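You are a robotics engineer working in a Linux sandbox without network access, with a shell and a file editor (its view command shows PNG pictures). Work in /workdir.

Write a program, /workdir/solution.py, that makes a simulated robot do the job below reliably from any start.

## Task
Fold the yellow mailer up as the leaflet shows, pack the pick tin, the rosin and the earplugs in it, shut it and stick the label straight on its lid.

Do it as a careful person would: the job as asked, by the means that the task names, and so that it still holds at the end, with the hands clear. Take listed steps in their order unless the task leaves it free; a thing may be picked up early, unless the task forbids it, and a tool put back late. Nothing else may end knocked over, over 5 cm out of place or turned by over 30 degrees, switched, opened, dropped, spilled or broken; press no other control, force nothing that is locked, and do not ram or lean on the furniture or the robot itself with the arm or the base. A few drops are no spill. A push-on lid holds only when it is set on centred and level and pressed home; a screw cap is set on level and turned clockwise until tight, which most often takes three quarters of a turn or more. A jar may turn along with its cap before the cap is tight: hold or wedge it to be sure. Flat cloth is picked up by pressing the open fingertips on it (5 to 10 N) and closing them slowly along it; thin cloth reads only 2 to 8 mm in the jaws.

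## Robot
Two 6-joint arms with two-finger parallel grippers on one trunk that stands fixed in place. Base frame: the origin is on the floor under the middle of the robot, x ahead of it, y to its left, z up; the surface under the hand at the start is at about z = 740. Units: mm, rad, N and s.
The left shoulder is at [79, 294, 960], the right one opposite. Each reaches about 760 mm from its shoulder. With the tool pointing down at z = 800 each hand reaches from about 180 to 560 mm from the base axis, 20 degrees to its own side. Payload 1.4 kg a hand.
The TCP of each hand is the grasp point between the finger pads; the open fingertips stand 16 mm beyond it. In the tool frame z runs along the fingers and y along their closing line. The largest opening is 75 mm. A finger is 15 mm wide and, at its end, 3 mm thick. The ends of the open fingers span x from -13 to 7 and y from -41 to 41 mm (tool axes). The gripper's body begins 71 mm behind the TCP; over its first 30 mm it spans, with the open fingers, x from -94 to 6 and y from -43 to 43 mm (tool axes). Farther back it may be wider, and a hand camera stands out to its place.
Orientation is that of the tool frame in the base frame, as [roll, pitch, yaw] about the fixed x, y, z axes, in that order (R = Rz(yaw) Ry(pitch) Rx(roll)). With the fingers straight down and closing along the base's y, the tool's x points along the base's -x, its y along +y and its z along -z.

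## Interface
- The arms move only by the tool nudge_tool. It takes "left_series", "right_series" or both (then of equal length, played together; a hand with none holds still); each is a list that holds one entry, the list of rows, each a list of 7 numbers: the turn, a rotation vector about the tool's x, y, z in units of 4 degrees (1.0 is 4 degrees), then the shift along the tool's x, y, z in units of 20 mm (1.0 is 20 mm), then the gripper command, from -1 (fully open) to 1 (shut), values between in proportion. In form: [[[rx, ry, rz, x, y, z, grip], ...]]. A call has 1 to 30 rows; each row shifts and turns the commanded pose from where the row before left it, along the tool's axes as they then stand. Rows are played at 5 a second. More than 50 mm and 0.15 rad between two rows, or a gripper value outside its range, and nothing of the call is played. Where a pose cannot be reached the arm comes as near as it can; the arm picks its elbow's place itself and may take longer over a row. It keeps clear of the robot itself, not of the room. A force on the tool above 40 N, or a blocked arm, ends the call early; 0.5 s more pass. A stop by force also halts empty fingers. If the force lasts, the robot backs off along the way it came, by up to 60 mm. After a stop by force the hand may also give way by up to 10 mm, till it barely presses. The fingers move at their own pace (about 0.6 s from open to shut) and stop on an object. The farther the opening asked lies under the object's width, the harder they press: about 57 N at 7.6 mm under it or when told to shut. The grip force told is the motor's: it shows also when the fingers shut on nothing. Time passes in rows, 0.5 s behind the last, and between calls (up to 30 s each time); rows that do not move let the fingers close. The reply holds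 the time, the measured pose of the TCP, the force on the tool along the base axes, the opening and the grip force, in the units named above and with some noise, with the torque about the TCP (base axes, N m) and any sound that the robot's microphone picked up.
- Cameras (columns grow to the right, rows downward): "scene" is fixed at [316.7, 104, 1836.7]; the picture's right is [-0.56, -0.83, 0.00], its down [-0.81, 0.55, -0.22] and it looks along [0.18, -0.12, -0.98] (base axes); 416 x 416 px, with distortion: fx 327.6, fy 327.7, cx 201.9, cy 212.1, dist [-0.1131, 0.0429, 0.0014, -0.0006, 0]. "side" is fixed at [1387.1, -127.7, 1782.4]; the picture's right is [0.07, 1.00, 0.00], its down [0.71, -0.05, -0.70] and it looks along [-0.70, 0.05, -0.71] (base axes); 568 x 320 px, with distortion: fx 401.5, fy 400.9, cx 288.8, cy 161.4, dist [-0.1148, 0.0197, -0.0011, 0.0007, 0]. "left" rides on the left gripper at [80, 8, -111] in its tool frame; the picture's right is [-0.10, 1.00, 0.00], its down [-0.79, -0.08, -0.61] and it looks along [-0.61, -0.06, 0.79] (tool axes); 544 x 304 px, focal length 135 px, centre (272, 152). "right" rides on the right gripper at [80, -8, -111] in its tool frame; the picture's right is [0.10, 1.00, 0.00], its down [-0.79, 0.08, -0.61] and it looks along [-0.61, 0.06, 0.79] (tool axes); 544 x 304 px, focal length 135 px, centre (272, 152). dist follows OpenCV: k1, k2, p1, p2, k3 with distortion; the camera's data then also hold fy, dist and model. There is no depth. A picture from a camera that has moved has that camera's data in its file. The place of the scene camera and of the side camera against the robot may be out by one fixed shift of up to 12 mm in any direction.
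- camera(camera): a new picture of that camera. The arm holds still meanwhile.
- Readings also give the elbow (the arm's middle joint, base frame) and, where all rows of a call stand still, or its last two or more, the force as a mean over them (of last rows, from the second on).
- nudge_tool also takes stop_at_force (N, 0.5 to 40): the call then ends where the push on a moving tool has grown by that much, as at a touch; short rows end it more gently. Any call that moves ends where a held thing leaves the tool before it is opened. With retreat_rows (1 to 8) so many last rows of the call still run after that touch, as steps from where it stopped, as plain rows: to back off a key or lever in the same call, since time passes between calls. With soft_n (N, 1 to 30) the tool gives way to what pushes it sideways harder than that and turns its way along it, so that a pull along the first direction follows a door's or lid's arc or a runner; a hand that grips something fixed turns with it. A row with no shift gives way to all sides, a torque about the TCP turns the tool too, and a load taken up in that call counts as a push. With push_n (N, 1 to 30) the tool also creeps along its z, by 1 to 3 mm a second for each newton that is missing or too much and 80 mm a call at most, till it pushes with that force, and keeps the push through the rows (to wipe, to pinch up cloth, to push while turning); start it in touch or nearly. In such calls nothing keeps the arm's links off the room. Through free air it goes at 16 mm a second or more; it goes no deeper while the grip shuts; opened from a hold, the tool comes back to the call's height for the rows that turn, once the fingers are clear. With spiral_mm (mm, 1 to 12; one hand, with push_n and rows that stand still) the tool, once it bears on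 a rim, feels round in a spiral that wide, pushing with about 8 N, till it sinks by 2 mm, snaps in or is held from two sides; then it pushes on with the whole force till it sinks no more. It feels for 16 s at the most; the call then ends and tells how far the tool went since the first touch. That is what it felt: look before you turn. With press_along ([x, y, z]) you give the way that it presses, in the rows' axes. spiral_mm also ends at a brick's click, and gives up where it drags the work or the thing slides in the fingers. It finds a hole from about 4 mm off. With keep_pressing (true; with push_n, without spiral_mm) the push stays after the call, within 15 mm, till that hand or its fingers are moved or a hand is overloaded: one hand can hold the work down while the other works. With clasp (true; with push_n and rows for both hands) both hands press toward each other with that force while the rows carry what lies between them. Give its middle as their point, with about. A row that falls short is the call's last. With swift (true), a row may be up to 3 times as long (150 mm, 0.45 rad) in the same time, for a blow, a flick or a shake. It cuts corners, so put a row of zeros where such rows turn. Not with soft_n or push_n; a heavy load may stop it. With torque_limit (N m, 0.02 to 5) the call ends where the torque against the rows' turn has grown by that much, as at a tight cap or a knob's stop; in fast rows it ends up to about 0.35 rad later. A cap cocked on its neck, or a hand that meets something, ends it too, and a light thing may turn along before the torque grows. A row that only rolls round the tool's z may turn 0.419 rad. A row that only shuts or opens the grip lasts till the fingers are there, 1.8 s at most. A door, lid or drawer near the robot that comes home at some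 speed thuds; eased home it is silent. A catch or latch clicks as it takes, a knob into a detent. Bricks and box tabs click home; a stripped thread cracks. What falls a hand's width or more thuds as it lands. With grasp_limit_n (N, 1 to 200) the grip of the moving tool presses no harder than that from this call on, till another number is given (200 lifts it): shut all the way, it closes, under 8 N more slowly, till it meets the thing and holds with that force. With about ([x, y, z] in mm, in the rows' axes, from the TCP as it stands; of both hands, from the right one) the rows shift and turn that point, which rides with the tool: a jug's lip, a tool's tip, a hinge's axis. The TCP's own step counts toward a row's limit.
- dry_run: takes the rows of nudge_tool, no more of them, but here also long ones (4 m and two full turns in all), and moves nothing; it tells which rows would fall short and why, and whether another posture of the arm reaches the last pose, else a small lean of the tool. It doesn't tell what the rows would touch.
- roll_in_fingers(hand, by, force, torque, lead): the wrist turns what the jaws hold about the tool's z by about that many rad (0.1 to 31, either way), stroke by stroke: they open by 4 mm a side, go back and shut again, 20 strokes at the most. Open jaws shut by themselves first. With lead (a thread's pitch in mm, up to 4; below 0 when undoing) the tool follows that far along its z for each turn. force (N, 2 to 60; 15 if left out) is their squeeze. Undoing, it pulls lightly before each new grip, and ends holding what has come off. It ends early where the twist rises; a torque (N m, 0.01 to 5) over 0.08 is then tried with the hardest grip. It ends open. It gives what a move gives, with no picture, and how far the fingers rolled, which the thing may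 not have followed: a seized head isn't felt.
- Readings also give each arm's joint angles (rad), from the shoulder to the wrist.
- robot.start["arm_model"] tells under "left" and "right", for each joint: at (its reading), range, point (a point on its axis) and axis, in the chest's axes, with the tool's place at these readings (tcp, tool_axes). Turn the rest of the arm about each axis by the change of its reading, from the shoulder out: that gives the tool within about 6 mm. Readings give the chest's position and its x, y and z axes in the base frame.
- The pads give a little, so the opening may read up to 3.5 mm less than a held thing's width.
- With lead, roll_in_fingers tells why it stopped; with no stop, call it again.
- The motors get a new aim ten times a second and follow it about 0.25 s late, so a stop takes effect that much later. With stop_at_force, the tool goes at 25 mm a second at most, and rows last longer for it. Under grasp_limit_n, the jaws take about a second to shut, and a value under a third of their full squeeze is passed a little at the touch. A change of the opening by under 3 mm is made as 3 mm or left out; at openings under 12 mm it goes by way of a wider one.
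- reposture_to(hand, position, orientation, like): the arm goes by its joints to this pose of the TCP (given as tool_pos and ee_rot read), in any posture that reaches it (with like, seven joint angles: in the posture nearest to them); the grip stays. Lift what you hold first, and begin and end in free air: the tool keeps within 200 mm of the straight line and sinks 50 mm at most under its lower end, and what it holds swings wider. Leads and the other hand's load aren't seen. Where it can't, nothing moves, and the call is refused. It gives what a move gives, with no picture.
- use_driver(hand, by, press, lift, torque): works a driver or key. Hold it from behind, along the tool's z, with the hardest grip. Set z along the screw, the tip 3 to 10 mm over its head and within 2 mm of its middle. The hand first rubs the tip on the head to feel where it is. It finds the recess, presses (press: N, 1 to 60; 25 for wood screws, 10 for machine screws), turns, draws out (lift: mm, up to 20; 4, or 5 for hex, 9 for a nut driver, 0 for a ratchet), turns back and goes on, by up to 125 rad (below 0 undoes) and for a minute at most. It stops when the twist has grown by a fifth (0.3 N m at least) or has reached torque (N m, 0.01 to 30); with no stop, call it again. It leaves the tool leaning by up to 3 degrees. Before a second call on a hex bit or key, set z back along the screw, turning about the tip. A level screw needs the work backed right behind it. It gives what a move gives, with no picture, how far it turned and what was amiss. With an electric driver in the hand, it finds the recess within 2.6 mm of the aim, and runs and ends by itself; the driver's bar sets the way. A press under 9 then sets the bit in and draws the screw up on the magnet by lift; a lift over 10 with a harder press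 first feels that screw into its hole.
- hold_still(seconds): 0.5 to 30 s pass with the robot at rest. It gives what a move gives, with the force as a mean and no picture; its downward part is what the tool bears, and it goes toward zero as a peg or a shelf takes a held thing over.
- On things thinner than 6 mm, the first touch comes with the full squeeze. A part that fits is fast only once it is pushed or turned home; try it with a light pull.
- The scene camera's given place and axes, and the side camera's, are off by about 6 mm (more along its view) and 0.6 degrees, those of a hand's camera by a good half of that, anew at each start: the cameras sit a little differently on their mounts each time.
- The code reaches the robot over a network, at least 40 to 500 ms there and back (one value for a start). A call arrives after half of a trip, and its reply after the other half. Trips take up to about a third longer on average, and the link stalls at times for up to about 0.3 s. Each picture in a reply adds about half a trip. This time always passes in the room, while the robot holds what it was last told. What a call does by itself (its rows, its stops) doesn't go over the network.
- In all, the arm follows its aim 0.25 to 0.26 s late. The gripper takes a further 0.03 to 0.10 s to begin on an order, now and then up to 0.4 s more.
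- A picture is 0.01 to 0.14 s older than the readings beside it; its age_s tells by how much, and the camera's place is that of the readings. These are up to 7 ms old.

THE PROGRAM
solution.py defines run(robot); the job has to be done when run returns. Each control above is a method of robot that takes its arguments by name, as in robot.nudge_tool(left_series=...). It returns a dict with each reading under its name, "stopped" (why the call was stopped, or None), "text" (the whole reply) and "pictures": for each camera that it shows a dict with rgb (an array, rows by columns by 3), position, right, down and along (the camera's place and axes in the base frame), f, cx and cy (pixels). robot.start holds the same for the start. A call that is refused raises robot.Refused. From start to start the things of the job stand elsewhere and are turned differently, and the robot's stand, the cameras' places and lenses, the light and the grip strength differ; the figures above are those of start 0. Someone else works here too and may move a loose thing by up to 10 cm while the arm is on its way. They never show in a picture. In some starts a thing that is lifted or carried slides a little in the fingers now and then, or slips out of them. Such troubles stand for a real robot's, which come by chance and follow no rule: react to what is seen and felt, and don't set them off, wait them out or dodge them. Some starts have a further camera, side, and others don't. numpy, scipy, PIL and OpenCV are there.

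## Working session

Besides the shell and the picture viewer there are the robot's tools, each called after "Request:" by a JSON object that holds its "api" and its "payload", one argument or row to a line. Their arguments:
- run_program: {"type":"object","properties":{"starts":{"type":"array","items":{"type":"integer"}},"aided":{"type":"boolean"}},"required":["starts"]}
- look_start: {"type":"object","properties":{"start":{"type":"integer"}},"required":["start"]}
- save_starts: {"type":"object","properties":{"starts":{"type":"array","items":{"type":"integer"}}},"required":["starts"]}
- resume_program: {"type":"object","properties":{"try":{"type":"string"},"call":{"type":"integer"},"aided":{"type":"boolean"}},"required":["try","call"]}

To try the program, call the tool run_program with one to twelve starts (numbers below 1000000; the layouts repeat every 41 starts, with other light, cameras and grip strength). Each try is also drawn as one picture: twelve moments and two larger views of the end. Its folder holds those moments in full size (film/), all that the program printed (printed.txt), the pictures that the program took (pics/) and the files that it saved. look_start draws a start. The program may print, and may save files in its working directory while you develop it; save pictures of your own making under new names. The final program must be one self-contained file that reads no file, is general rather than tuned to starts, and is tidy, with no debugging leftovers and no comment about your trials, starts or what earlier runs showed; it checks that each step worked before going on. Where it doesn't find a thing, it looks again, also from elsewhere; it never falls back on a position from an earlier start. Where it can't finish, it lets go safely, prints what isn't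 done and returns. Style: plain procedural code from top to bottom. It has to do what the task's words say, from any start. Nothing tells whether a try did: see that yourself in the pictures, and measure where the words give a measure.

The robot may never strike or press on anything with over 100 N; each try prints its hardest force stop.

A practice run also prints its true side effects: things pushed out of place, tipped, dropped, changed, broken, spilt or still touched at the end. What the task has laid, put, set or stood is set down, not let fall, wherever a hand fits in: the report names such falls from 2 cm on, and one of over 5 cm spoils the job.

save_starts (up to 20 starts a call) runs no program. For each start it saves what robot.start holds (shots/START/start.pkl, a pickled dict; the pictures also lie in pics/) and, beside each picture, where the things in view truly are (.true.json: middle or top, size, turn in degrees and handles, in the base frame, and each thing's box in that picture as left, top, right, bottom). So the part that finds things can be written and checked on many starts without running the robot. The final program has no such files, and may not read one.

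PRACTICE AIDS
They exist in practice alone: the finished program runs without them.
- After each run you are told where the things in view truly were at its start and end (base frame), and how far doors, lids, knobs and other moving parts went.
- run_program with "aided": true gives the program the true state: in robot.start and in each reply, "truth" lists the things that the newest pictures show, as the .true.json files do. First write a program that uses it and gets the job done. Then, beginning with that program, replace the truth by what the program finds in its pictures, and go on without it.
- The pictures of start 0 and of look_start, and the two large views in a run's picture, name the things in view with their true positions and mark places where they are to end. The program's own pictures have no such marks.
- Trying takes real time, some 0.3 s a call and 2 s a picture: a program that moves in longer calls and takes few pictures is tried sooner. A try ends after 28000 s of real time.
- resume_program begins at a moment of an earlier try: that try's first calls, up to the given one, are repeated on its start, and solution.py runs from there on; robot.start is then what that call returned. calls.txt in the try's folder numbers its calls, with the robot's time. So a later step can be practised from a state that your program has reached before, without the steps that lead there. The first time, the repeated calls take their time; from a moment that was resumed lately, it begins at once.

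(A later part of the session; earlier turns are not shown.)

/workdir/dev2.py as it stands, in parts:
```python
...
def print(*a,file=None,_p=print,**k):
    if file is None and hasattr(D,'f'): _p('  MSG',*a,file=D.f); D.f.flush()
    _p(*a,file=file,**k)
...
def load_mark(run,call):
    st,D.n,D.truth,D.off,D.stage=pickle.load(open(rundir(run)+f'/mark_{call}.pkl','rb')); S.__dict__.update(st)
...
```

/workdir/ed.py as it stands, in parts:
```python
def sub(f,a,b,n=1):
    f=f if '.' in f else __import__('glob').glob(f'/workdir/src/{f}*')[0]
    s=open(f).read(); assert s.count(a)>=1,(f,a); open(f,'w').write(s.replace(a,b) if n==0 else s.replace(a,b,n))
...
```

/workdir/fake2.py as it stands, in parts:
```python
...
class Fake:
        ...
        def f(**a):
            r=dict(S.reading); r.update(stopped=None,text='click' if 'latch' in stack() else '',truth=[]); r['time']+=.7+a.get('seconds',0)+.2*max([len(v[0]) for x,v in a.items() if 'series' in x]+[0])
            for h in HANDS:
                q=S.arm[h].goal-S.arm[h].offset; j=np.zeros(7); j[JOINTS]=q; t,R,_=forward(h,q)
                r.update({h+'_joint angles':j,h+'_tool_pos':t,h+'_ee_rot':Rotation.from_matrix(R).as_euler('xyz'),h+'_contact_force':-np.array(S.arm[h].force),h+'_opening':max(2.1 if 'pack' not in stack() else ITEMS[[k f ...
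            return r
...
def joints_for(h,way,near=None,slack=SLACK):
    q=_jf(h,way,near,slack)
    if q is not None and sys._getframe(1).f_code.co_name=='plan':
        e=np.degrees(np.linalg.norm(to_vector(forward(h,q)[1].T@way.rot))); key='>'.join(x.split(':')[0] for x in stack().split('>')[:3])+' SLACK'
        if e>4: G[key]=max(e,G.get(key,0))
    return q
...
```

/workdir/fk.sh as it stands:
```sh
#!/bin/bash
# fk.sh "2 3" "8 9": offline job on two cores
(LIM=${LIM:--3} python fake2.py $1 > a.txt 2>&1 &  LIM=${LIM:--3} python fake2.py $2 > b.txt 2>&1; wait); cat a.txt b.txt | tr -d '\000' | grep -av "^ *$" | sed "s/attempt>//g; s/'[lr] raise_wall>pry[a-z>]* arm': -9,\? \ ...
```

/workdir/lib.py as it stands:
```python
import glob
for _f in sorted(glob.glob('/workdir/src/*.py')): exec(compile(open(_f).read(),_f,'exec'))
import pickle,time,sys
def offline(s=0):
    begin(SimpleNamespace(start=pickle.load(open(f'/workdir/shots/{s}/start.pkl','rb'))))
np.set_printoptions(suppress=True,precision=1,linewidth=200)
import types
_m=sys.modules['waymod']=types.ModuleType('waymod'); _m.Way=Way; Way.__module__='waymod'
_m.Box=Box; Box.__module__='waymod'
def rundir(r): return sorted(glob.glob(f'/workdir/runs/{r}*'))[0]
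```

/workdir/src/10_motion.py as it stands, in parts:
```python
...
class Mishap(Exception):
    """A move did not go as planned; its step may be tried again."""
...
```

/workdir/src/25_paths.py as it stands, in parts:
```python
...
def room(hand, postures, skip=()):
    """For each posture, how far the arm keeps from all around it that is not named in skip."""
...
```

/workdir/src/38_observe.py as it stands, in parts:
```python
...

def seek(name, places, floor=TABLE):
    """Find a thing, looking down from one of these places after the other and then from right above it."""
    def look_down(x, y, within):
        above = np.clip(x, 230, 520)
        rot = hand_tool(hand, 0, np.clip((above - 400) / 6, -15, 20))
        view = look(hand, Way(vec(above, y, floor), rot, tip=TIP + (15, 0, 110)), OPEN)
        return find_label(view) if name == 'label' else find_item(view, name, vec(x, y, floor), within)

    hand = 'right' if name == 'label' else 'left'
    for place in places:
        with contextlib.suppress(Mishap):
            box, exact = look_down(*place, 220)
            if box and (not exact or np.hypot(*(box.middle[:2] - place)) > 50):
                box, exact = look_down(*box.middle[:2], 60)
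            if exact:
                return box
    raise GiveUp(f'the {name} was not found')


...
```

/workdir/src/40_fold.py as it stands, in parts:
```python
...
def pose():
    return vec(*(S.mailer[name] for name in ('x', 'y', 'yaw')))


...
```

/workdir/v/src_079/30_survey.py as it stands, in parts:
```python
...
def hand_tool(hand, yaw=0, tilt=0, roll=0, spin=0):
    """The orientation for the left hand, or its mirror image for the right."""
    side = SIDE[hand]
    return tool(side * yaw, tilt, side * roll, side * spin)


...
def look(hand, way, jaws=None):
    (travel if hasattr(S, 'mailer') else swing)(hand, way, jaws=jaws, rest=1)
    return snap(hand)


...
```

```bash
cd /workdir && cat src/25_paths.py src/30_survey.py src/35_things.py; sed -n 15,140p src/20_vision.py
```

```text
# ---------------------------------------------------------------- ways through free air

FINGER = [(0, 2, 10, 6), (-8, 3, -2, 9), (-2, 5, -18, 9), (-20, 4, -14, 9), (-34, 6, -28, 10), (-6, 9, -38, 13),
          (-50, 9, -42, 12), (-28, 12, -52, 15), (-2, 13, -58, 14), (-68, 12, -56, 14), (-88, 13, -62, 13)]
RAIL = [(x, y, -82, 16) for x in (-82, -56, -32, -6) for y in (-37, -12, 12, 37)]
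MOTORS = [(-44, 0, -112, 34), (-44, 0, -140, 34), (-44, 0, -168, 34)]
CAMERA = [(82, 0, -112, 22), (52, 0, -120, 12), (28, 0, -122, 12), (2, 0, -122, 14)]


def arm_balls(hand):
    """Balls that fill an arm's shape: for each joint, the centres and radii of those that it carries."""
    arm = S.arm[hand]
    shoulder, elbow, wrist, hinge = arm.points[1:5]
    knee = wrist + 0.97 * turn(arm.axes[3], 0.24) @ (elbow - wrist)
    fingers = [(x, side * (y + arm.opening / 2), z, radius) for x, y, z, radius in FINGER for side in (1, -1)]
    balls = np.array(fingers + RAIL + MOTORS + CAMERA + arm.load, float)
    return {1: (np.linspace(shoulder, elbow, 7), np.full(7, 44)), 2: (np.linspace(knee, wrist, 8), np.full(8, 38)),
            3: (np.array([hinge + 30 * arm.axes[4], (wrist + hinge) / 2]), np.full(2, 38)),
            5: (arm.tcp + balls[:, :3] @ arm.rot.T, balls[:, 3])}


def balls_at(hand, postures):
    """The balls' centres for each of these postures, and their radii."""
    arm, balls = S.arm[hand], arm_balls(hand)
    rot, shift, centres = np.eye(3)[None], np.zeros((1, 3)), []
    for joint, angles in enumerate((np.atleast_2d(postures) - arm.at).T):
        pivot = rot @ arm.points[joint] + shift
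        rot = rot @ Rotation.from_rotvec(np.outer(angles, arm.axes[joint])).as_matrix()
        shift = pivot - rot @ arm.points[joint]
        if joint in balls:
            centres.append(balls[joint][0] @ rot.transpose(0, 2, 1) + shift[:, None])
    return np.concatenate(centres, axis=1), np.concatenate([radii for _, radii in balls.values()])


def card_distance(points, mailer, skip=()):
    """How far the points are from the mailer; 80 stands for more."""
    distance = np.full(points.shape[:-1], 80.0)
    for name, (rot, shift) in unfold(mailer).items():
        local, corners = (points - shift) @ rot, np.array(PANELS[name].outline, float)
        near = np.linalg.norm(local - local.clip((*corners.min(axis=0), 0), (*corners.max(axis=0), 0)), axis=-1) < 80
        if name not in skip and near.any():
            sides, offsets = np.roll(corners, -1, axis=0) - corners, local[near][:, None, :2] - corners
            cross = sides[:, 0] * offsets[..., 1] - sides[:, 1] * offsets[..., 0]
            shares = ((offsets * sides).sum(axis=-1) / (sides ** 2).sum(axis=-1)).clip(0, 1)
            beside = np.linalg.norm(offsets - shares[..., None] * sides, axis=-1).min(axis=1)
            beside[(cross >= 0).all(axis=1) | (cross <= 0).all(axis=1)] = 0
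            distance[near] = np.minimum(distance[near], np.hypot(beside, local[near][:, 2]) - CARD / 2)
    return distance


def box_distance(points, box):
    local = (points - box.middle) @ rot_z(box.yaw)
    return np.linalg.norm((np.abs(local) - np.array(box.size) / 2).clip(0), axis=-1)


def room(hand, postures, skip=()):
    """For each posture, how far the arm keeps from all around it that is not named in skip."""
    centres, radii = balls_at(hand, postures)
    others, sizes = balls_at(OTHER[hand], S.arm[OTHER[hand]].goal)
    gaps = [(cdist(centres.reshape(-1, 3), others[0]) - sizes).min(axis=1).reshape(centres.shape[:2]),
            card_distance(centres, S.mailer, skip), centres[..., 2] - TABLE + 100 * ('table' in skip)]
    gaps += [box_distance(centres, box) for name, box in S.things.items() if name not in skip]
    return (np.min(gaps, axis=0) - radii).min(axis=1)


def stations(start, end, step):
    return np.linspace(start, end, int(np.linalg.norm((end - start) * vec(1.3, 1, 1, 1, 1, 1)) / step) + 2)


def route(hand, end):
    """The postures of a short way to the end that keeps clear of everything."""
    arm, chance = S.arm[hand], np.random.default_rng(1)
    ends = np.array([arm.goal, end])
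    tight, places = room(hand, ends), balls_at(hand, ends)[0]

    def is_clear(postures, margin):
        away = np.linalg.norm(balls_at(hand, postures)[0][:, None] - places, axis=-1).mean(axis=-1)
        return room(hand, postures) > np.minimum(margin, (tight - 2 + away * margin / 150).min(axis=1))

    if is_clear(stations(*ends, 0.04), 25).all():
        return [end]
    nodes = [*ends, joints_for(hand, home(hand))]
    for posture in ends:
        tcp, rot, _ = forward(hand, posture)
        for back, up, out in itertools.product((0, 50, 110), (0, 50, 120), (0, 100)):
            point = tcp + rot @ TIP - back * rot[:, 2] + (0, SIDE[hand] * out, up)
            nodes.append(joints_for(hand, Way(point, rot), posture))
    nodes = np.array([node for node in nodes if node is not None])
    for margin in (25, 18, 12, 6):
        blend = chance.random((50, 1))
        more = blend * chance.choice(nodes, 50) + (1 - blend) * chance.choice(nodes, 50) + chance.normal(0, 0.2, (50, 6))
        usable = np.vstack([nodes[2:], more.clip(*joint_range(hand))])
        usable = np.vstack([ends, usable[is_clear(usable, margin)]])
        lengths, tried = cdist(usable, usable) + 0.3, set()
        for _ in range(400):
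            before, path = dijkstra(lengths, indices=1, return_predecessors=True)[1], [0]
            while before[path[-1]] >= 0:
                path.append(before[path[-1]])
            if path[-1] != 1:
                break
            legs = [leg for leg in zip(path, path[1:]) if leg not in tried]
            if not legs:
                return usable[path[1:]]
            leg = min(legs, key=min)
            tried.add(leg)
            if not is_clear(stations(*usable[list(leg)], 0.04), margin).all():
                lengths[leg] = lengths[leg[::-1]] = 0
    raise Mishap(f'the {hand} hand finds no free way')


def travel(hand, way, jaws=None, rest=0):
    """Go round all that is in the way; the jaws take their opening on the way."""
    def go():
        aims = []
        for posture in route(hand, end):
            aims += aims[-1:] + [aim_for(hand, q, np.zeros(3), TIP) for q in stations(arm.goal, posture, 0.12)[1:]]
        play({hand: aims}, rest)

    arm, end = S.arm[hand], joints_for(hand, way)
    if end is None:
        raise Mishap(f'the {hand} hand cannot reach {np.round(way.point)}')
    if jaws is not None:
        arm.opening = jaws
    try:
        go()
    except OutOfReach:
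        go()
    if arm.astray:
        renew_aim(hand)


# ---------------------------------------------------------------- getting one's bearings

def hand_tool(hand, yaw=0, tilt=0, roll=0, spin=0):
    """The orientation for the left hand, or its mirror image for the right."""
    side = SIDE[hand]
    return tool(side * yaw, tilt, side * roll, side * spin)


def home(hand):
    return Way(vec(260, SIDE[hand] * 330, 960), hand_tool(hand, 0, 10))


def looking_at(target, rot, distance):
    return Way(np.array(target, float), rot, tip=EYE + distance * GAZE)


def look(hand, way, jaws=None):
    (travel if hasattr(S, 'mailer') else swing)(hand, way, jaws=jaws, rest=1)
    return snap(hand)


def survey():
    """Find the blank and learn from it how far each arm is from where it reads."""
    for attempt in range(4):
        play({hand: plan_swing(hand, [home(hand)]) for hand in HANDS})
        views = [snap('scene')] * (attempt > 0)
        for hand in HANDS:
            views.append(look(hand, Way(vec(330, SIDE[hand] * (170 - 30 * attempt), 960), hand_tool(hand, -25))))
            swing(hand, home(hand))
        score, mailer = find_blank(views)
        if score < 0.45:
            continue
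        target, views = on_panel('bottom', 30, 0, mailer=mailer), []
        for hand in HANDS:
            for *angles, aside in ((-30, 0, 0, 0, 0), (-20, 10, 0, 70, 0), (-20, 15, -30, 90, 60), (0, 10, -45, 0, -40),
                                   (-40, 30, 0, -30, 0), (-30, 10, 0, -80, 0), (-30, -15, 0, 0, 100)):
                rot = hand_tool(hand, *angles)
                distance = (TABLE + 95 - target[2] + (rot @ (EYE - TIP))[2]) / -(rot @ GAZE)[2]
                for nearer in (0, 50, 100, 150):
                    way = looking_at(target + (0, SIDE[hand] * (aside + nearer), 0), rot, min(distance, 330))
                    way = way._replace(point=way.point + UP * max(0, distance - 330) * -(rot @ GAZE)[2])
                    if joints_for(hand, way, slack=1) is not None:
                        views.append(look(hand, way))
                        break
            swing(hand, home(hand))
        mailer, agree = fit_arms(views, mailer)
        if agree > 0.85:
            S.mailer = mailer
            return
    raise GiveUp('the flat mailer was not found')


# ---------------------------------------------------------------- the things to pack and the label

ITEMS = {'rosin': (72, 44, 16), 'earplugs': (74, 46, 17), 'pick tin': (95, 57, 16)}
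LABEL, FEEDER = (90, 64, 0), (124, 124, 76)
LABEL_HEIGHT = 75


def table_colour(view):
    x, y = np.meshgrid(np.arange(300, 600, 15), np.arange(-450, 450, 15))
    pixels = project(view, np.dstack([x, y, np.full(x.shape, TABLE)]))
    colours = np.dstack([sample(plane, pixels) for plane in np.moveaxis(view.rgb, 2, 0)]).reshape(-1, 3)
    grey = colours[colours.min(axis=1) > np.maximum(40, 0.65 * colours.max(axis=1))]
    return np.median(grey, axis=0) if len(grey) > 20 else vec(120, 115, 110)


def tint(view, name):
    """How much each pixel speaks for a thing's colour (1) or against it (-1). The label is bright on a dark feeder."""
    red, green, blue = np.moveaxis(view.rgb / table_colour(view), 2, 0)
    if name == 'label':
        return ((np.minimum(green, blue) - 0.8) / 0.3).clip(-1, 2.5)
    own, rest = {'pick tin': (red, green + np.abs(green - blue)), 'earplugs': (green, np.maximum(red, blue)),
                 'rosin': (blue, np.maximum(red, green))}[name]
    return ((own - rest) / (own + 0.2) / 0.1 - 1).clip(-1, 1)


def corners_of(box):
    """The corners of a box's top."""
    signs = np.array([(1, 1, 1), (-1, 1, 1), (-1, -1, 1), (1, -1, 1)])
    return box.middle + signs * box.size / 2 @ rot_z(box.yaw).T


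def fit_box(view, colour, box):
    """Fit a box's silhouette to the edges of its colour. Gives the fit and, for each of its four sides,
    the share of it that agrees."""
    def moved(change):
        return Box(box.middle + (*change[:2], 0), box.yaw + change[2], box.size)

    def edge_pixels(change, onward=0.0):
        corners, shares = corners_of(moved(change)), np.linspace(0.22, 0.78, 10)[:, None, None] + onward
        sides = np.roll(corners, -1, axis=0) - corners
        shown = (np.cross(sides, UP) * (view.place - corners)).sum(axis=1) > 0
        return project(view, (corners + shares * sides - np.outer(shown, UP) * box.size[2]).reshape(-1, 3))

    def residual(change):
        return (((edge_pixels(change) - pixels) * normals).sum(axis=1) + change[3]) * (strength > 0.4)

    change = np.zeros(4)
    for reach in (6, 4, 2.5, 2):
        pixels, steps = edge_pixels(change), np.arange(-reach - 1.5, reach + 1.6, 0.5)
        normals = unit(edge_pixels(change, 0.01) - pixels)[:, ::-1] * (1, -1)
        normals *= np.sign(((pixels - pixels.mean(axis=0)) * normals).sum(axis=1))[:, None]
        amount = sample(colour, pixels[:, None] + normals[:, None] * (steps[:, None] + change[3]))
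        shift, strength = peak(np.nan_to_num(amount[:, :-4] - amount[:, 4:]).clip(0), steps[2:-2], reach)
        pixels = pixels + normals * (shift[:, None] + change[3])
        change, _ = least_squares(residual, change, vec(10, 10, 10, 0.5), reach / 3, rounds=2)
    return moved(change), ((strength > 0.4) & (np.abs(residual(change)) < 1.2)).reshape(-1, 4).mean(axis=0)


def find_label(view):
    """Seek the label by the dark top of the feeder round it. Gives its box, or None, and whether that is exact."""
    def outlines(yaw):
        half = [(45, 32), (-15, 32), (-15, 58), (92, 58)]
        return [np.array(mirrored(half)) @ rot_z(yaw)[:2, :2].T]

    dark = ((0.65 - view.bright / table_colour(view)[:2].mean()) / 0.15).clip(-1, 1) * view.free
    votes = np.nan_to_num(top_view(view, dark, TABLE + LABEL_HEIGHT, 3))
    score, x, y, yaw = best_place(votes, 3, outlines, range(-90, 90, 4), 15)
    box, agree = fit_box(view, tint(view, 'label'), Box(vec(x, y, TABLE + LABEL_HEIGHT), yaw, LABEL))
    return box if score > 0.35 else None, score > 0.45 and np.sort(agree)[1] > 0.65


def foreign(view, name):
    """The pixels that show card, an arm or another item than this."""
    mask = view.yellow | ~view.free | np.any([tint(view, other) > 0.8 for other in ITEMS if other != name], axis=0)
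    return cv2.dilate(cv2.medianBlur(mask.astype(np.uint8), 5), np.ones((5, 5))) > 0


def sharp_edges(view, name):
    """How much each pixel speaks for the outline of a tin that lies on its lid and shows bare metal."""
    shade = np.log(cv2.GaussianBlur(view.bright, (0, 0), 0.8) + 20)
    edges = (cv2.morphologyEx(shade, cv2.MORPH_GRADIENT, np.ones((3, 3))) / 0.04 - 1).clip(0, 3)
    return np.where(foreign(view, name), 0, edges)


def find_thing(view, name, near, within, upturned=False):
    """Seek a thing within so far of a place on what it lies on. Gives its box, or None, and whether that is exact."""
    def outlines(yaw):
        corners = corners_of(Box(np.zeros(3), yaw, size + 6 * upturned))
        inner = corners_of(Box(np.zeros(3), yaw, size - 8))
        return [np.vstack([corners, corners[0], inner[0], inner[::-1]]) if upturned else corners]

    size = vec(*LABEL if name == 'label' else ITEMS[name])
    colour, height = sharp_edges(view, name) if upturned else tint(view, name), near[2] + size[2]
    counts = top_view(view, colour * ((view.bright > 45) | (colour > 0) | (name == 'label')), height, 3)
    votes = cv2.morphologyEx(np.nan_to_num(counts).clip(-1, 3 if upturned else 1), cv2.MORPH_CLOSE, np.ones((1, 1) if upturned else (6, 6)))
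    rows, columns = np.indices(votes.shape)
    votes[np.hypot(3 * rows - near[0], 3 * columns - 700 - near[1]) > within + 60] = 0
    score, x, y, yaw = best_place(votes, 3, outlines, range(-90, 90, 6), 4 if upturned else 12)
    box, agree = fit_box(view, colour, Box(vec(x, y, height - size[2] / 2), yaw, size))
    return box._replace(yaw=wrap(box.yaw, 180)) if score > 0.5 else None, score > 0.58 and np.sort(agree)[1] > 0.65


def find_item(view, name, near, within):
    """Seek an item by its colour and, if it has fallen, also by its outline."""
    box, exact = find_thing(view, name, near, within)
    if not exact and name in S.fallen:
        upturned, sure = find_thing(view, name, near, min(within, 110), upturned=True)
        return (upturned, sure) if sure or not box else (box, exact)
    return box, exact


def cut_blank():
    """The panels of the flat blank, each after the one that it hangs on."""
    panels = {
        'bottom': Panel(None, None, None, mirrored([(-DEPTH, WIDTH), (DEPTH, WIDTH)])),
        'front': Panel('bottom', (-DEPTH, 0), (-1, 0), mirrored([(-132.5, 11), (-132.5, 100), (-DEPTH, 100)])),
        'back': Panel('bottom', (DEPTH, 0), (1, 0), mirrored([(DEPTH, 100), (132.7, 100)])),
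        'lid': Panel('back', (132.7, 0), (1, 0), mirrored([(132.7, 92), (248.3, 92)])),
        'tuck': Panel('lid', (248.3, 0), (1, 0), mirrored([(248.3, 87), (296, 87), (310, 81), (315, 68)]))}
    ear = [(62, 100), (62, 151), (66, 155), (115, 155), (128.5, 131), (131, 100)]
    wing = [(137, 92), (139.5, 108), (149, 125), (165, 142), (184, 156), (219, 156), (241, 92)]
    for hand, side in SIDE.items():
        for name, parent, outline in (
                ('front ear', 'front', [(-x, y) for x, y in ear]), ('back ear', 'back', ear), ('wing', 'lid', wing),
                ('outer', 'bottom', [(-60, WIDTH), (-60, 177.4), (60, 177.4), (60, WIDTH)]),
                ('rim', hand + ' outer', [(-58, 177.4), (-58, 184.1), (58, 184.1), (58, 177.4)]),
                ('inner', hand + ' rim', [(-56, 184.1), (-53.5, 257), (53.5, 257), (56, 184.1)])):
            outline = [(x, side * y) for x, y in outline]
            panels[f'{hand} {name}'] = Panel(parent, (0, outline[0][1]), (0, side), outline)
    return panels


PANELS = cut_blank()
CREASES = list(PANELS)[1:]
SWINGS = {'inner': (0, 181), 'wing': (-24, 111), 'lid': (1, 92), 'tuck': (0, 151)}   # others swing from 0 to 110


def flat_mailer(x, y, yaw):
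    return {'x': x, 'y': y, 'yaw': yaw, **dict.fromkeys(CREASES, 0.0)}


def unfold(mailer):
    """For each panel, the turn and shift that take its place in the blank to its place in the room."""
    frames = {'bottom': (rot_z(mailer['yaw']), vec(mailer['x'], mailer['y'], TABLE + CARD / 2))}
    for name in CREASES:
        panel = PANELS[name]
        rot, shift = frames[panel.parent]
        bend = turn((panel.outward[1], -panel.outward[0], 0), np.radians(mailer[name]))
        pivot = vec(*panel.crease, 0)
        frames[name] = rot @ bend, shift + rot @ (pivot - bend @ pivot)
    return frames


def on_panel(name, x, y, z=0, mailer=None):
    """The place in the room of a point of the blank; z is its height over the card's middle."""
    rot, shift = unfold(mailer or S.mailer)[name]
    return shift + rot @ (x, y, z)


def edge_samples():
    """Points along the panels' edges: panel number, place in the blank, direction out of the panel."""
    numbers, points, normals = [], [], []
    for number, panel in enumerate(PANELS.values()):
        corners = np.array(panel.outline, float)
        for start, end in zip(corners, np.roll(corners, -1, axis=0)):
            length = np.linalg.norm(end - start)
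            normal = vec(end[1] - start[1], start[0] - end[0]) / length
            normal *= np.sign(normal @ (start - corners.mean(axis=0)))
            count = int(length / 6) if length > 12 and abs(start[0] + 132.5) + abs(length - 22) > 1 else 0
            for share in (np.arange(count) + 0.5) / max(count, 1):
                numbers.append(number)
                points.append([*(start + share * (end - start)), 0])
                normals.append([*normal, 0])
    return np.array(numbers), np.array(points), np.array(normals)


EDGE_PANEL, EDGE_POINT, EDGE_NORMAL = edge_samples()


def placed(mailer, numbers, points):
    rots, shifts = map(np.array, zip(*unfold(mailer).values()))
    return np.einsum('nij,nj->ni', rots[numbers], points) + shifts[numbers]


def card_hits(mailer, origin, targets):
    """For rays from origin through the targets, the share of the way at which each panel is met."""
    hits = np.full((len(PANELS), len(targets)), np.inf)
    for number, (name, (rot, shift)) in enumerate(unfold(mailer).items()):
        start, way = (origin - shift) @ rot, (targets - origin) @ rot
        share = -start[2] / np.where(np.abs(way[:, 2]) < 1e-9, 1e-9, way[:, 2])
        corners = np.array(PANELS[name].outline, float)
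        sides = np.roll(corners, -1, axis=0) - corners
        offsets = (start[:2] + share[:, None] * way[:, :2])[:, None] - corners
        cross = sides[:, 0] * offsets[..., 1] - sides[:, 1] * offsets[..., 0]
        inside = ((cross >= 0).all(axis=1) | (cross <= 0).all(axis=1)) & (share > 0)
        hits[number, inside] = share[inside]
    return hits


# ---------------------------------------------------------------- pictures

def develop(camera, picture):
    """A picture with its camera's data, maps of brightness and yellow, and votes for card (1) or against (-1)."""
    view = SimpleNamespace(camera=camera, rgb=picture['rgb'].astype(np.float32), lens=picture.get('dist'),
                           focus=vec(picture['f'], picture.get('fy', picture['f'])),
                           centre=vec(picture['cx'], picture['cy']))
    axes = np.array([picture['right'], picture['down'], picture['along']]).T
    view.place, view.axes = np.array(picture['position']), Rotation.from_matrix(axes).as_matrix()
    if camera in HANDS:
        tcp, rot = read_pose(camera)
        view.joints, view.seat = read_joints(camera), (rot.T @ (view.place - tcp), rot.T @ view.axes)
        view.place, view.axes = camera_pose(view, S.arm[camera].offset, S.arm[camera].mount)
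    red, green, blue = np.moveaxis(view.rgb, 2, 0)
    view.bright, view.chroma = (red + green) / 2, (red + green) / 2 - blue
    view.yellow = (view.chroma > 0.5 * view.bright + 5) & (green > 0.55 * red) & (green < 1.1 * red)
    red, green, blue = np.moveaxis(cv2.blur(view.rgb, (3, 3)), 2, 0)
    view.yellow |= (blue < green * (0.25 + view.bright / 700) - 1) & (green > np.maximum(7, 0.33 * red)) & (green < 1.1 * red)
    view.free = ~behind_arms(view) | view.yellow
    view.votes = np.where(view.yellow, 1, -1.0 * view.free * np.clip(view.bright / 60, 0.3, 1))
    return view


def behind_arms(view):
    """The pixels in which an arm may be."""
    mask = np.zeros(view.bright.shape, np.uint8)
    for hand in HANDS:
        centres, radii = balls_at(hand, read_joints(hand) + S.arm[hand].offset)
        for centre, radius in zip(centres[0], radii + 3):
            sight = centre - view.place
            if sight @ view.axes[:, 2] > radius + 10:
                across = radius * unit(np.cross(sight, view.axes[:, 1] + 0.01))
                ring = [centre + turn(unit(sight), angle) @ across for angle in np.arange(0, 6.2, 0.7)]
                cv2.fillConvexPoly(mask, project(view, np.array(ring)).astype(np.int32), 1)
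    return mask > 0
```

```bash
cd /workdir && cat ed.py && python - <<'E'
from ed import *
sub('38','''        rot = hand_tool(hand, 0, np.clip((above - 400) / 6, -15, 20))
        view = look(hand, Way(vec(above, y, floor), rot, tip=TIP + (15, 0, 110)), OPEN)
''','''        rot = hand_tool(hand, 0, np.clip((above - 400) / 6, -15, 20))
        ways = [Way(vec(above, y + SIDE[hand] * aside, floor), rot, tip=TIP + (15, 0, 110)) for aside in range(0, 161, 40)]
        view = look(hand, first_roomy(hand, ways), OPEN)
''')
sub('38','''def seek(name, places''','''def first_roomy(hand, ways):
    """The first of these ways in which the arm keeps well clear of everything."""
    for way in ways:
        posture = joints_for(hand, way)
        if posture is not None and room(hand, posture)[0] > 15:
            return way
    raise Mishap(f'the {hand} hand has no room to look')


def seek(name, places''')
E
cat fake2.py | head -70
```

```text
def sub(f,a,b,n=1):
    f=f if '.' in f else __import__('glob').glob(f'/workdir/src/{f}*')[0]
    s=open(f).read(); assert s.count(a)>=1,(f,a); open(f,'w').write(s.replace(a,b) if n==0 else s.replace(a,b,n))
def put(f,name,new):
    """replace top-level function name by new text"""
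    import re
    f=f if '.' in f else __import__('glob').glob(f'/workdir/src/{f}*')[0]
    s=open(f).read(); m=re.search(r'^def '+name+r'\(.*?(?=^\S|\Z)',s,re.S|re.M); assert m,name
    tail=m[0][len(m[0].rstrip('\n')):]
    open(f,'w').write(s[:m.start()]+(new.strip('\n')+tail if new else '')+s[m.end():])
"""python fake2.py N..: whole job on a perfect-tracking stand-in; reports reach failures and tight gaps"""
import os,sys
_d=f'/tmp/fk{os.getpid()}'; os.makedirs(_d,exist_ok=True); os.chdir(_d)
exec(open('/workdir/dev2.py').read())
TH=pickle.load(open('/workdir/v/things.pkl','rb'))
class Fake:
    Refused=Exception
    def __init__(s,n): s.start=pickle.load(open(f'/workdir/shots/{n}/start.pkl','rb'))
    def __getattr__(s,k):
        def f(**a):
            r=dict(S.reading); r.update(stopped=None,text='click' if 'latch' in stack() else '',truth=[]); r['time']+=.7+a.get('seconds',0)+.2*max([len(v[0]) for x,v in a.items() if 'series' in x]+[0])
            for h in HANDS:
                q=S.arm[h].goal-S.arm[h].offset; j=np.zeros(7); j[JOINTS]=q; t,R,_=forward(h,q)
                r.update({h+'_joint angles':j,h+'_tool_pos':t,h+'_ee_rot':Rotation.from_matrix(R).as_euler('xyz'),h+'_contact_force':-np.array(S.arm[h].force),h+'_opening':max(2.1 if 'pack' not in stack() else ITEMS[[k for k in PACKED if k not in DONE][0]][1],S.arm[h].opening)}); r.pop(h+'_mean force',None)
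            return r
        return f
snap=lambda c:None
def survey():
    t=TH[N]['yellow mailer']; S.mailer=flat_mailer(*t['centre'][:2],wrap(t['yaw']+90))
    for h in HANDS: swing(h,home(h))
def track(v,m,k): return S.mailer
def agreement(v,m): return 1
def find_thing(v,name,near,within):
    if name=='label': t=TH[N][name]; return Box(vec(*t['centre']),wrap(t['yaw']+90),LABEL),True
    if name in S.things: POS[name]=S.things[name]
    t=TH[N].get(name) or dict(centre=(230,250,748),yaw=-90); return POS.setdefault(name,Box(vec(*t['centre']),t['yaw'],ITEMS[name])),True
tint=lambda v,n:0
project=lambda v,p:0
sample=lambda a,b:-1
_lay=lay_label
def lay_label(): _lay(); DONE.append('label')
def label_on_lid(): return 'label' in DONE
def find_label(v): return find_thing(v,'label',0,0)
_pack=pack
def pack(name): _pack(name); DONE.append(name)
def lies_in_box(name): return name in DONE
_push=push_item
def push_item(name,x,y): _push(name,x,y); POS[name]=S.things[name]; G['pushes']=G.get('pushes',0)+1
_aim=aim_for
def aim_for(h,q,force,tip):
    c,r=balls_at(h,q); o,ro=balls_at(OTHER[h],S.arm[OTHER[h]].goal); st=stack(); key='>'.join(x.split(':')[0] for x in st.split('>')[:3])
    g={'arm':(cdist(c[0],o[0])-ro-r[:,None]).min()}
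    for k,b in S.things.items():
        if not(k in ITEMS and('push_item' in st or 'pick_up' in st)) and not(k in('label','feeder') and 'peel' in st): g[k]=(box_distance(c[0],b)-r).min()
    g['forearm-card']=(card_distance(c[0,:17],S.mailer)-r[:17]).min()
    if q[2]<0.75: G[h[0]+' '+key+' STRETCH']=min(q[2]*100,G.get(h[0]+' '+key+' STRETCH',99))
    for k,v in g.items():
        if v<LIM and 'together' not in st: G[h[0]+' '+key+' '+k]=min(v,G.get(h[0]+' '+key+' '+k,99))
    return _aim(h,q,force,tip)
_jf=joints_for
def joints_for(h,way,near=None,slack=SLACK):
    q=_jf(h,way,near,slack)
    if q is not None and sys._getframe(1).f_code.co_name=='plan':
        e=np.degrees(np.linalg.norm(to_vector(forward(h,q)[1].T@way.rot))); key='>'.join(x.split(':')[0] for x in stack().split('>')[:3])+' SLACK'
        if e>4: G[key]=max(e,G.get(key,0))
    return q
mark=lambda n:None; LIM=float(os.environ.get('LIM',4))
for N in map(int,sys.argv[1:]):
    S.__dict__.clear(); G={}; POS={}; DONE=[]; D.stage=0; D.n=0; D.t0=time.time(); full()(Fake(N)); o=[l for l in open('out.txt').read().split('\n') if l and not l.startswith('   V') and 'click' not in l]
    print(N,np.round(S.work),'\n  '.join(l[:200] for l in o),'\n    ',{k:round(v) for k,v in G.items()},file=sys.stdout)
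```

```bash
cd /workdir && cat > t.py <<'E'
exec(open('/workdir/dev2.py').read())
import glob
for run in ('089_start6','090_start31'):
    ms=sorted(int(f.split('_')[-1][:-4]) for f in glob.glob(f'runs/{run}/mark_*.pkl'))
    txt=open(f'runs/{run}/out.txt').read()
    c=int(re.search(r'== (\d+) [^\n]*packing the pick tin',txt)[1])
    load_mark(run,c); print(run,c,pose())
    for (x,y) in [(380, 290), (260, 320), (520, 300), (400, 430), (400, 170), (280, 170), (560, 160),(320,360),(430,360),(535,360)]:
        above=np.clip(x,230,520); rot=hand_tool('left',0,np.clip((above-400)/6,-15,20)); out=[]
        for aside in range(0,161,40):
            q=joints_for('left',Way(vec(above,y+aside,TABLE),rot,tip=TIP+(15,0,110)))
            out.append(None if q is None else round(room('left',q)[0]))
        print((x,y),out)
E
python t.py; timeout 400 ./fk.sh "1 12" "14 39"
```

```text
089_start6 556 [395.5  -3.1   2.3]
(380, 290) [36, 36, 36, 36, 36]
(260, 320) [36, 36, 36, 36, 36]
(520, 300) [36, 36, 36, 36, 36]
(400, 430) [36, 36, 36, 36, 36]
(400, 170) [-12, -1, 36, 36, 36]
(280, 170) [19, 28, 36, 36, 36]
(560, 160) [-2, -1, 24, 36, 36]
(320, 360) [36, 36, 36, 36, 36]
(430, 360) [36, 36, 36, 36, 36]
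(535, 360) [36, 36, 36, 36, 36]
090_start31 537 [398.5  -5.2   1.9]
(380, 290) [36, 36, 36, 36, 36]
(260, 320) [36, 36, 36, 36, 36]
(520, 300) [36, 36, 36, 36, 36]
(400, 430) [36, 36, 36, 36, 36]
(400, 170) [-13, 1, 36, 36, 36]
(280, 170) [22, 30, 36, 36, 36]
(560, 160) [-5, -1, 26, 36, 36]
(320, 360) [36, 36, 36, 36, 36]
(430, 360) [36, 36, 36, 36, 36]
(535, 360) [36, 36, 36, 36, 36]
1 [385.  23.] end call 484 t 1167  
     {pushes: 3, raise_wall>put_at SLACK: 12, raise_wall>pinch SLACK: 17, raise_wall SLACK: 4, shut_lid>hand_tuck_over SLACK: 5}
12 [345.  34.] end call 492 t 1191  
     {pushes: 3, make_room>push_item>hold SLACK: 5, make_room>push_item SLACK: 5, }
14 [385.   0.] end call 486 t 1171  
     {pushes: 3, raise_wall>put_at SLACK: 12, raise_wall>pinch SLACK: 5, fold_ear>bend_over SLACK: 5}
39 [345.  14.] end call 480 t 1170  
     {pushes: 3, make_room>push_item>hold SLACK: 12, make_room>push_item SLACK: 12, raise_wall>put_at SLACK: 13, fold_ear>bend_over SLACK: 5}
```

Request:
{"api": "run_program", "payload": {
  "starts": [39,41,42,44,45,47,49,50,54,56,57,66],
  "aided": true
}}

```text
start 39: the program ran to its end; ended at 1848 s after 883 calls; force stops 1, the hardest at 40 N; side effects: none; picture: runs/094_start39/film.png
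truly, at the start (base frame, mm): yellow mailer middle [319.0, -11.0, 741.0], turned -40.0 degrees; pick tin middle [232.0, 358.0, 748.0], turned -104.0 degrees; yellow mailer inside top [322.0, -8.0, 743.0], turned -40.0 degrees; rosin middle [437.0, 302.0, 748.0], turned -132.0 degrees; earplugs middle [315.0, 333.0, 748.0], turned -89.0 degrees; label middle [312.0, -380.0, 815.0], turned -94.0 degrees; yellow mailer front wall middle [257.0, -84.0, 741.0], turned to 0.0 degrees (shut 90.0, open 0.0); yellow mailer left front ear middle [162.0, -2.0, 741.0], turned to -0.0 degrees (shut 90.0, open 0.0); yellow mailer left outer wall middle [212.0, 80.0, 741.0], turned to -0.0 degrees (shut 90.0, open 0.0); yellow mailer back wall middle [382.0, 62.0, 741.0], turned to -0.0 degrees (shut 90.0, open 0.0); yellow mailer right front ear middle [355.0, -165.0, 741.0], turned to -0.0 degrees (shut 90.0, open 0.0); yellow mailer left wall top middle [181.0, 106.0, 741.0], turned to 0.0 degrees (shut 90.0, open 0.0); yellow mailer left back ear middle [284.0, 143.0, 741.0], turned to 0.0 degrees (shut 90.0, open 0.0); yellow mailer right outer wall middle [427.0, -102.0, 741.0], turned to -0.0 degrees (shut 90.0, open 0.0); yellow mailer left lid wing middle [351.0, 211.0, 741.0], turned to 0.0 degrees (shut 90.0, open 0.0); yellow mailer left inner wall middle [151.0, 131.0, 741.0], turned to 0.0 degrees (shut 90.0, open 0.0)
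truly, at the end (base frame, mm): yellow mailer middle [376.0, -20.0, 741.0], turned -69.0 degrees; pick tin middle [392.0, -51.0, 751.0], turned 20.0 degrees; yellow mailer inside top [379.0, -18.0, 743.0], turned -69.0 degrees; rosin middle [369.0, 14.0, 751.0], turned -159.0 degrees; earplugs middle [400.0, -33.0, 768.0], turned 20.0 degrees; label middle [385.0, -39.0, 815.0], turned -70.0 degrees; yellow mailer left wall top middle [340.0, 74.0, 816.0], turned to 88.0 degrees (shut 90.0, open 0.0); yellow mailer right wall top middle [412.0, -113.0, 815.0], turned to 93.6 degrees (shut 90.0, open 0.0); yellow mailer left back ear middle [369.0, 85.0, 777.0], turned to 89.5 degrees (shut 90.0, open 0.0); yellow mailer right front ear middle [381.0, -125.0, 777.0], turned to 89.5 degrees (shut 90.0, open 0.0); yellow mailer left outer wall middle [338.0, 77.0, 779.0], turned to 89.6 degrees (shut 90.0, open 0.0); yellow mailer left lid wing middle [344.0, 67.0, 786.0], turned to 89.4 degrees (shut 90.0, open 0.0); yellow mailer right outer wall middle [413.0, -116.0, 779.0], turned to 89.7 degrees (shut 90.0, open 0.0); yellow mailer left inner wall middle [341.0, 70.0, 779.0], turned to 91.5 degrees (shut 90.0, open 0.0); yellow mailer right lid wing middle [410.0, -104.0, 786.0], turned to 91.5 degrees (shut 90.0, open 0.0); yellow mailer right inner wall middle [410.0, -110.0, 779.0], turned to 85.8 degrees (shut 90.0, open 0.0)
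truly, parts that move: yellow mailer front wall turns from 90 (shut) to 0 (open) degrees: 0 at the start, 0 to 143.4 on the way, 89.4 at the end; yellow mailer left front ear turns from 90 (shut) to 0 (open) degrees: -0 at the start, -1.2 to 150.4 on the way, 89.5 at the end; yellow mailer left outer wall turns from 90 (shut) to 0 (open) degrees: -0 at the start, -0 to 92.6 on the way, 89.6 at the end; yellow mailer back wall turns from 90 (shut) to 0 (open) degrees: -0 at the start, -0.4 to 140.7 on the way, 90.9 at the end; yellow mailer right front ear turns from 90 (shut) to 0 (open) degrees: -0 at the start, -23.3 to 151.5 on the way, 89.5 at the end; yellow mailer left wall top turns from 90 (shut) to 0 (open) degrees: 0 at the start, -2.8 to 88.4 on the way, 88 at the end; yellow mailer left back ear turns from 90 (shut) to 0 (open) degrees: 0 at the start, -13.1 to 143.8 on the way, 89.5 at the end; yellow mailer right outer wall turns from 90 (shut) to 0 (open) degrees: -0 at the start, -0 to 90.4 on the way, 89.7 at the end
packing the rosin: the rosin is not in the fingers

start 41: the program ran to its end; ended at 1548 s after 729 calls; force stops 2, the hardest at 40 N; side effects: none; picture: runs/094_start41/film.png
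truly, at the start (base frame, mm): yellow mailer middle [432.0, -45.0, 741.0], turned -74.0 degrees; pick tin middle [311.0, 261.0, 748.0], turned -69.0 degrees; yellow mailer inside top [436.0, -44.0, 743.0], turned -74.0 degrees; rosin middle [543.0, 288.0, 748.0], turned -124.0 degrees; earplugs middle [421.0, 304.0, 748.0], turned -96.0 degrees; label middle [408.0, -421.0, 815.0], turned -97.0 degrees; yellow mailer front wall middle [340.0, -71.0, 741.0], turned to 0.0 degrees (shut 90.0, open 0.0); yellow mailer right front ear middle [375.0, -193.0, 741.0], turned to -0.0 degrees (shut 90.0, open 0.0); yellow mailer left front ear middle [307.0, 51.0, 741.0], turned to -0.0 degrees (shut 90.0, open 0.0); yellow mailer right outer wall middle [470.0, -181.0, 741.0], turned to -0.0 degrees (shut 90.0, open 0.0); yellow mailer left outer wall middle [394.0, 90.0, 741.0], turned to -0.0 degrees (shut 90.0, open 0.0); yellow mailer right wall top middle [481.0, -220.0, 741.0], turned to 0.0 degrees (shut 90.0, open 0.0); yellow mailer back wall middle [525.0, -20.0, 741.0], turned to -0.0 degrees (shut 90.0, open 0.0); yellow mailer left wall top middle [383.0, 129.0, 741.0], turned to 0.0 degrees (shut 90.0, open 0.0); yellow mailer right inner wall middle [492.0, -258.0, 741.0], turned to 0.0 degrees (shut 90.0, open 0.0); yellow mailer right back ear middle [557.0, -142.0, 741.0], turned to 0.0 degrees (shut 90.0, open 0.0)
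truly, at the end (base frame, mm): yellow mailer middle [382.0, -24.0, 741.0], turned -68.0 degrees; pick tin middle [400.0, -45.0, 751.0], turned 20.0 degrees; yellow mailer inside top [386.0, -23.0, 743.0], turned -68.0 degrees; earplugs middle [390.0, -41.0, 768.0], turned -159.0 degrees; label middle [392.0, -41.0, 815.0], turned -68.0 degrees; yellow mailer left wall top middle [345.0, 69.0, 816.0], turned to 84.6 degrees (shut 90.0, open 0.0); yellow mailer right wall top middle [419.0, -117.0, 816.0], turned to 84.9 degrees (shut 90.0, open 0.0); yellow mailer right front ear middle [389.0, -129.0, 777.0], turned to 89.5 degrees (shut 90.0, open 0.0); yellow mailer left back ear middle [375.0, 81.0, 777.0], turned to 89.5 degrees (shut 90.0, open 0.0); yellow mailer right outer wall middle [420.0, -120.0, 779.0], turned to 89.7 degrees (shut 90.0, open 0.0); yellow mailer left outer wall middle [344.0, 72.0, 779.0], turned to 89.7 degrees (shut 90.0, open 0.0); yellow mailer left lid wing middle [349.0, 62.0, 786.0], turned to 89.2 degrees (shut 90.0, open 0.0); yellow mailer right lid wing middle [418.0, -109.0, 786.0], turned to 89.2 degrees (shut 90.0, open 0.0); yellow mailer right inner wall middle [418.0, -114.0, 780.0], turned to 94.5 degrees (shut 90.0, open 0.0); yellow mailer left inner wall middle [346.0, 65.0, 780.0], turned to 94.8 degrees (shut 90.0, open 0.0); yellow mailer left front ear middle [314.0, 57.0, 777.0], turned to 89.5 degrees (shut 90.0, open 0.0)
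truly, parts that move: yellow mailer front wall turns from 90 (shut) to 0 (open) degrees: 0 at the start, 0 to 141.2 on the way, 89.3 at the end; yellow mailer right front ear turns from 90 (shut) to 0 (open) degrees: -0 at the start, -23.8 to 148.9 on the way, 89.5 at the end; yellow mailer left front ear turns from 90 (shut) to 0 (open) degrees: -0 at the start, -1.2 to 145.8 on the way, 89.5 at the end; yellow mailer right outer wall turns from 90 (shut) to 0 (open) degrees: -0 at the start, -0 to 90.4 on the way, 89.7 at the end; yellow mailer left outer wall turns from 90 (shut) to 0 (open) degrees: -0 at the start, -0 to 90.6 on the way, 89.7 at the end; yellow mailer right wall top turns from 90 (shut) to 0 (open) degrees: 0 at the start, -2.7 to 86.1 on the way, 84.9 at the end; yellow mailer back wall turns from 90 (shut) to 0 (open) degrees: -0 at the start, -0 to 142.4 on the way, 91 at the end; yellow mailer left wall top turns from 90 (shut) to 0 (open) degrees: 0 at the start, 0 to 85 on the way, 84.6 at the end

start 42: the program ran to its end; ended at 1523 s after 794 calls; force stops 0; side effects: none; picture: runs/094_start42/film.png
truly, at the start (base frame, mm): yellow mailer middle [391.0, -91.0, 741.0], turned -117.0 degrees; pick tin middle [278.0, 279.0, 748.0], turned -72.0 degrees; yellow mailer inside top [394.0, -92.0, 743.0], turned -117.0 degrees; rosin middle [478.0, 334.0, 748.0], turned 64.0 degrees; earplugs middle [366.0, 343.0, 748.0], turned -103.0 degrees; label middle [369.0, -373.0, 815.0], turned -102.0 degrees; yellow mailer front wall middle [306.0, -46.0, 741.0], turned to 0.0 degrees (shut 90.0, open 0.0); yellow mailer right front ear middle [248.0, -159.0, 741.0], turned to -0.0 degrees (shut 90.0, open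 0.0); yellow mailer right outer wall middle [326.0, -215.0, 741.0], turned to -0.0 degrees (shut 90.0, open 0.0); yellow mailer right wall top middle [307.0, -251.0, 741.0], turned to 0.0 degrees (shut 90.0, open 0.0); yellow mailer left front ear middle [365.0, 65.0, 741.0], turned to -0.0 degrees (shut 90.0, open 0.0); yellow mailer back wall middle [476.0, -135.0, 741.0], turned to -0.0 degrees (shut 90.0, open 0.0); yellow mailer right back ear middle [416.0, -246.0, 741.0], turned to 0.0 degrees (shut 90.0, open 0.0); yellow mailer left outer wall middle [455.0, 34.0, 741.0], turned to -0.0 degrees (shut 90.0, open 0.0); yellow mailer right inner wall middle [289.0, -286.0, 741.0], turned to 0.0 degrees (shut 90.0, open 0.0); yellow mailer left wall top middle [474.0, 70.0, 741.0], turned to 0.0 degrees (shut 90.0, open 0.0)
truly, at the end (base frame, mm): yellow mailer middle [373.0, -30.0, 741.0], turned -68.0 degrees; pick tin middle [390.0, -51.0, 751.0], turned 21.0 degrees; yellow mailer inside top [377.0, -29.0, 743.0], turned -68.0 degrees; rosin middle [370.0, 9.0, 751.0], turned 21.0 degrees; earplugs middle [386.0, -47.0, 768.0], turned -161.0 degrees; label middle [384.0, -49.0, 815.0], turned -68.0 degrees; yellow mailer left wall top middle [336.0, 63.0, 816.0], turned to 82.5 degrees (shut 90.0, open 0.0); yellow mailer right wall top middle [410.0, -123.0, 816.0], turned to 80.7 degrees (shut 90.0, open 0.0); yellow mailer right front ear middle [380.0, -135.0, 777.0], turned to 89.5 degrees (shut 90.0, open 0.0); yellow mailer left back ear middle [365.0, 75.0, 777.0], turned to 89.5 degrees (shut 90.0, open 0.0); yellow mailer right outer wall middle [412.0, -126.0, 779.0], turned to 89.7 degrees (shut 90.0, open 0.0); yellow mailer left outer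 wall middle [335.0, 66.0, 779.0], turned to 89.7 degrees (shut 90.0, open 0.0); yellow mailer left lid wing middle [340.0, 56.0, 786.0], turned to 89.2 degrees (shut 90.0, open 0.0); yellow mailer right lid wing middle [409.0, -115.0, 786.0], turned to 89.2 degrees (shut 90.0, open 0.0); yellow mailer right inner wall middle [409.0, -119.0, 780.0], turned to 98.7 degrees (shut 90.0, open 0.0); yellow mailer left inner wall middle [337.0, 59.0, 780.0], turned to 96.9 degrees (shut 90.0, open 0.0)
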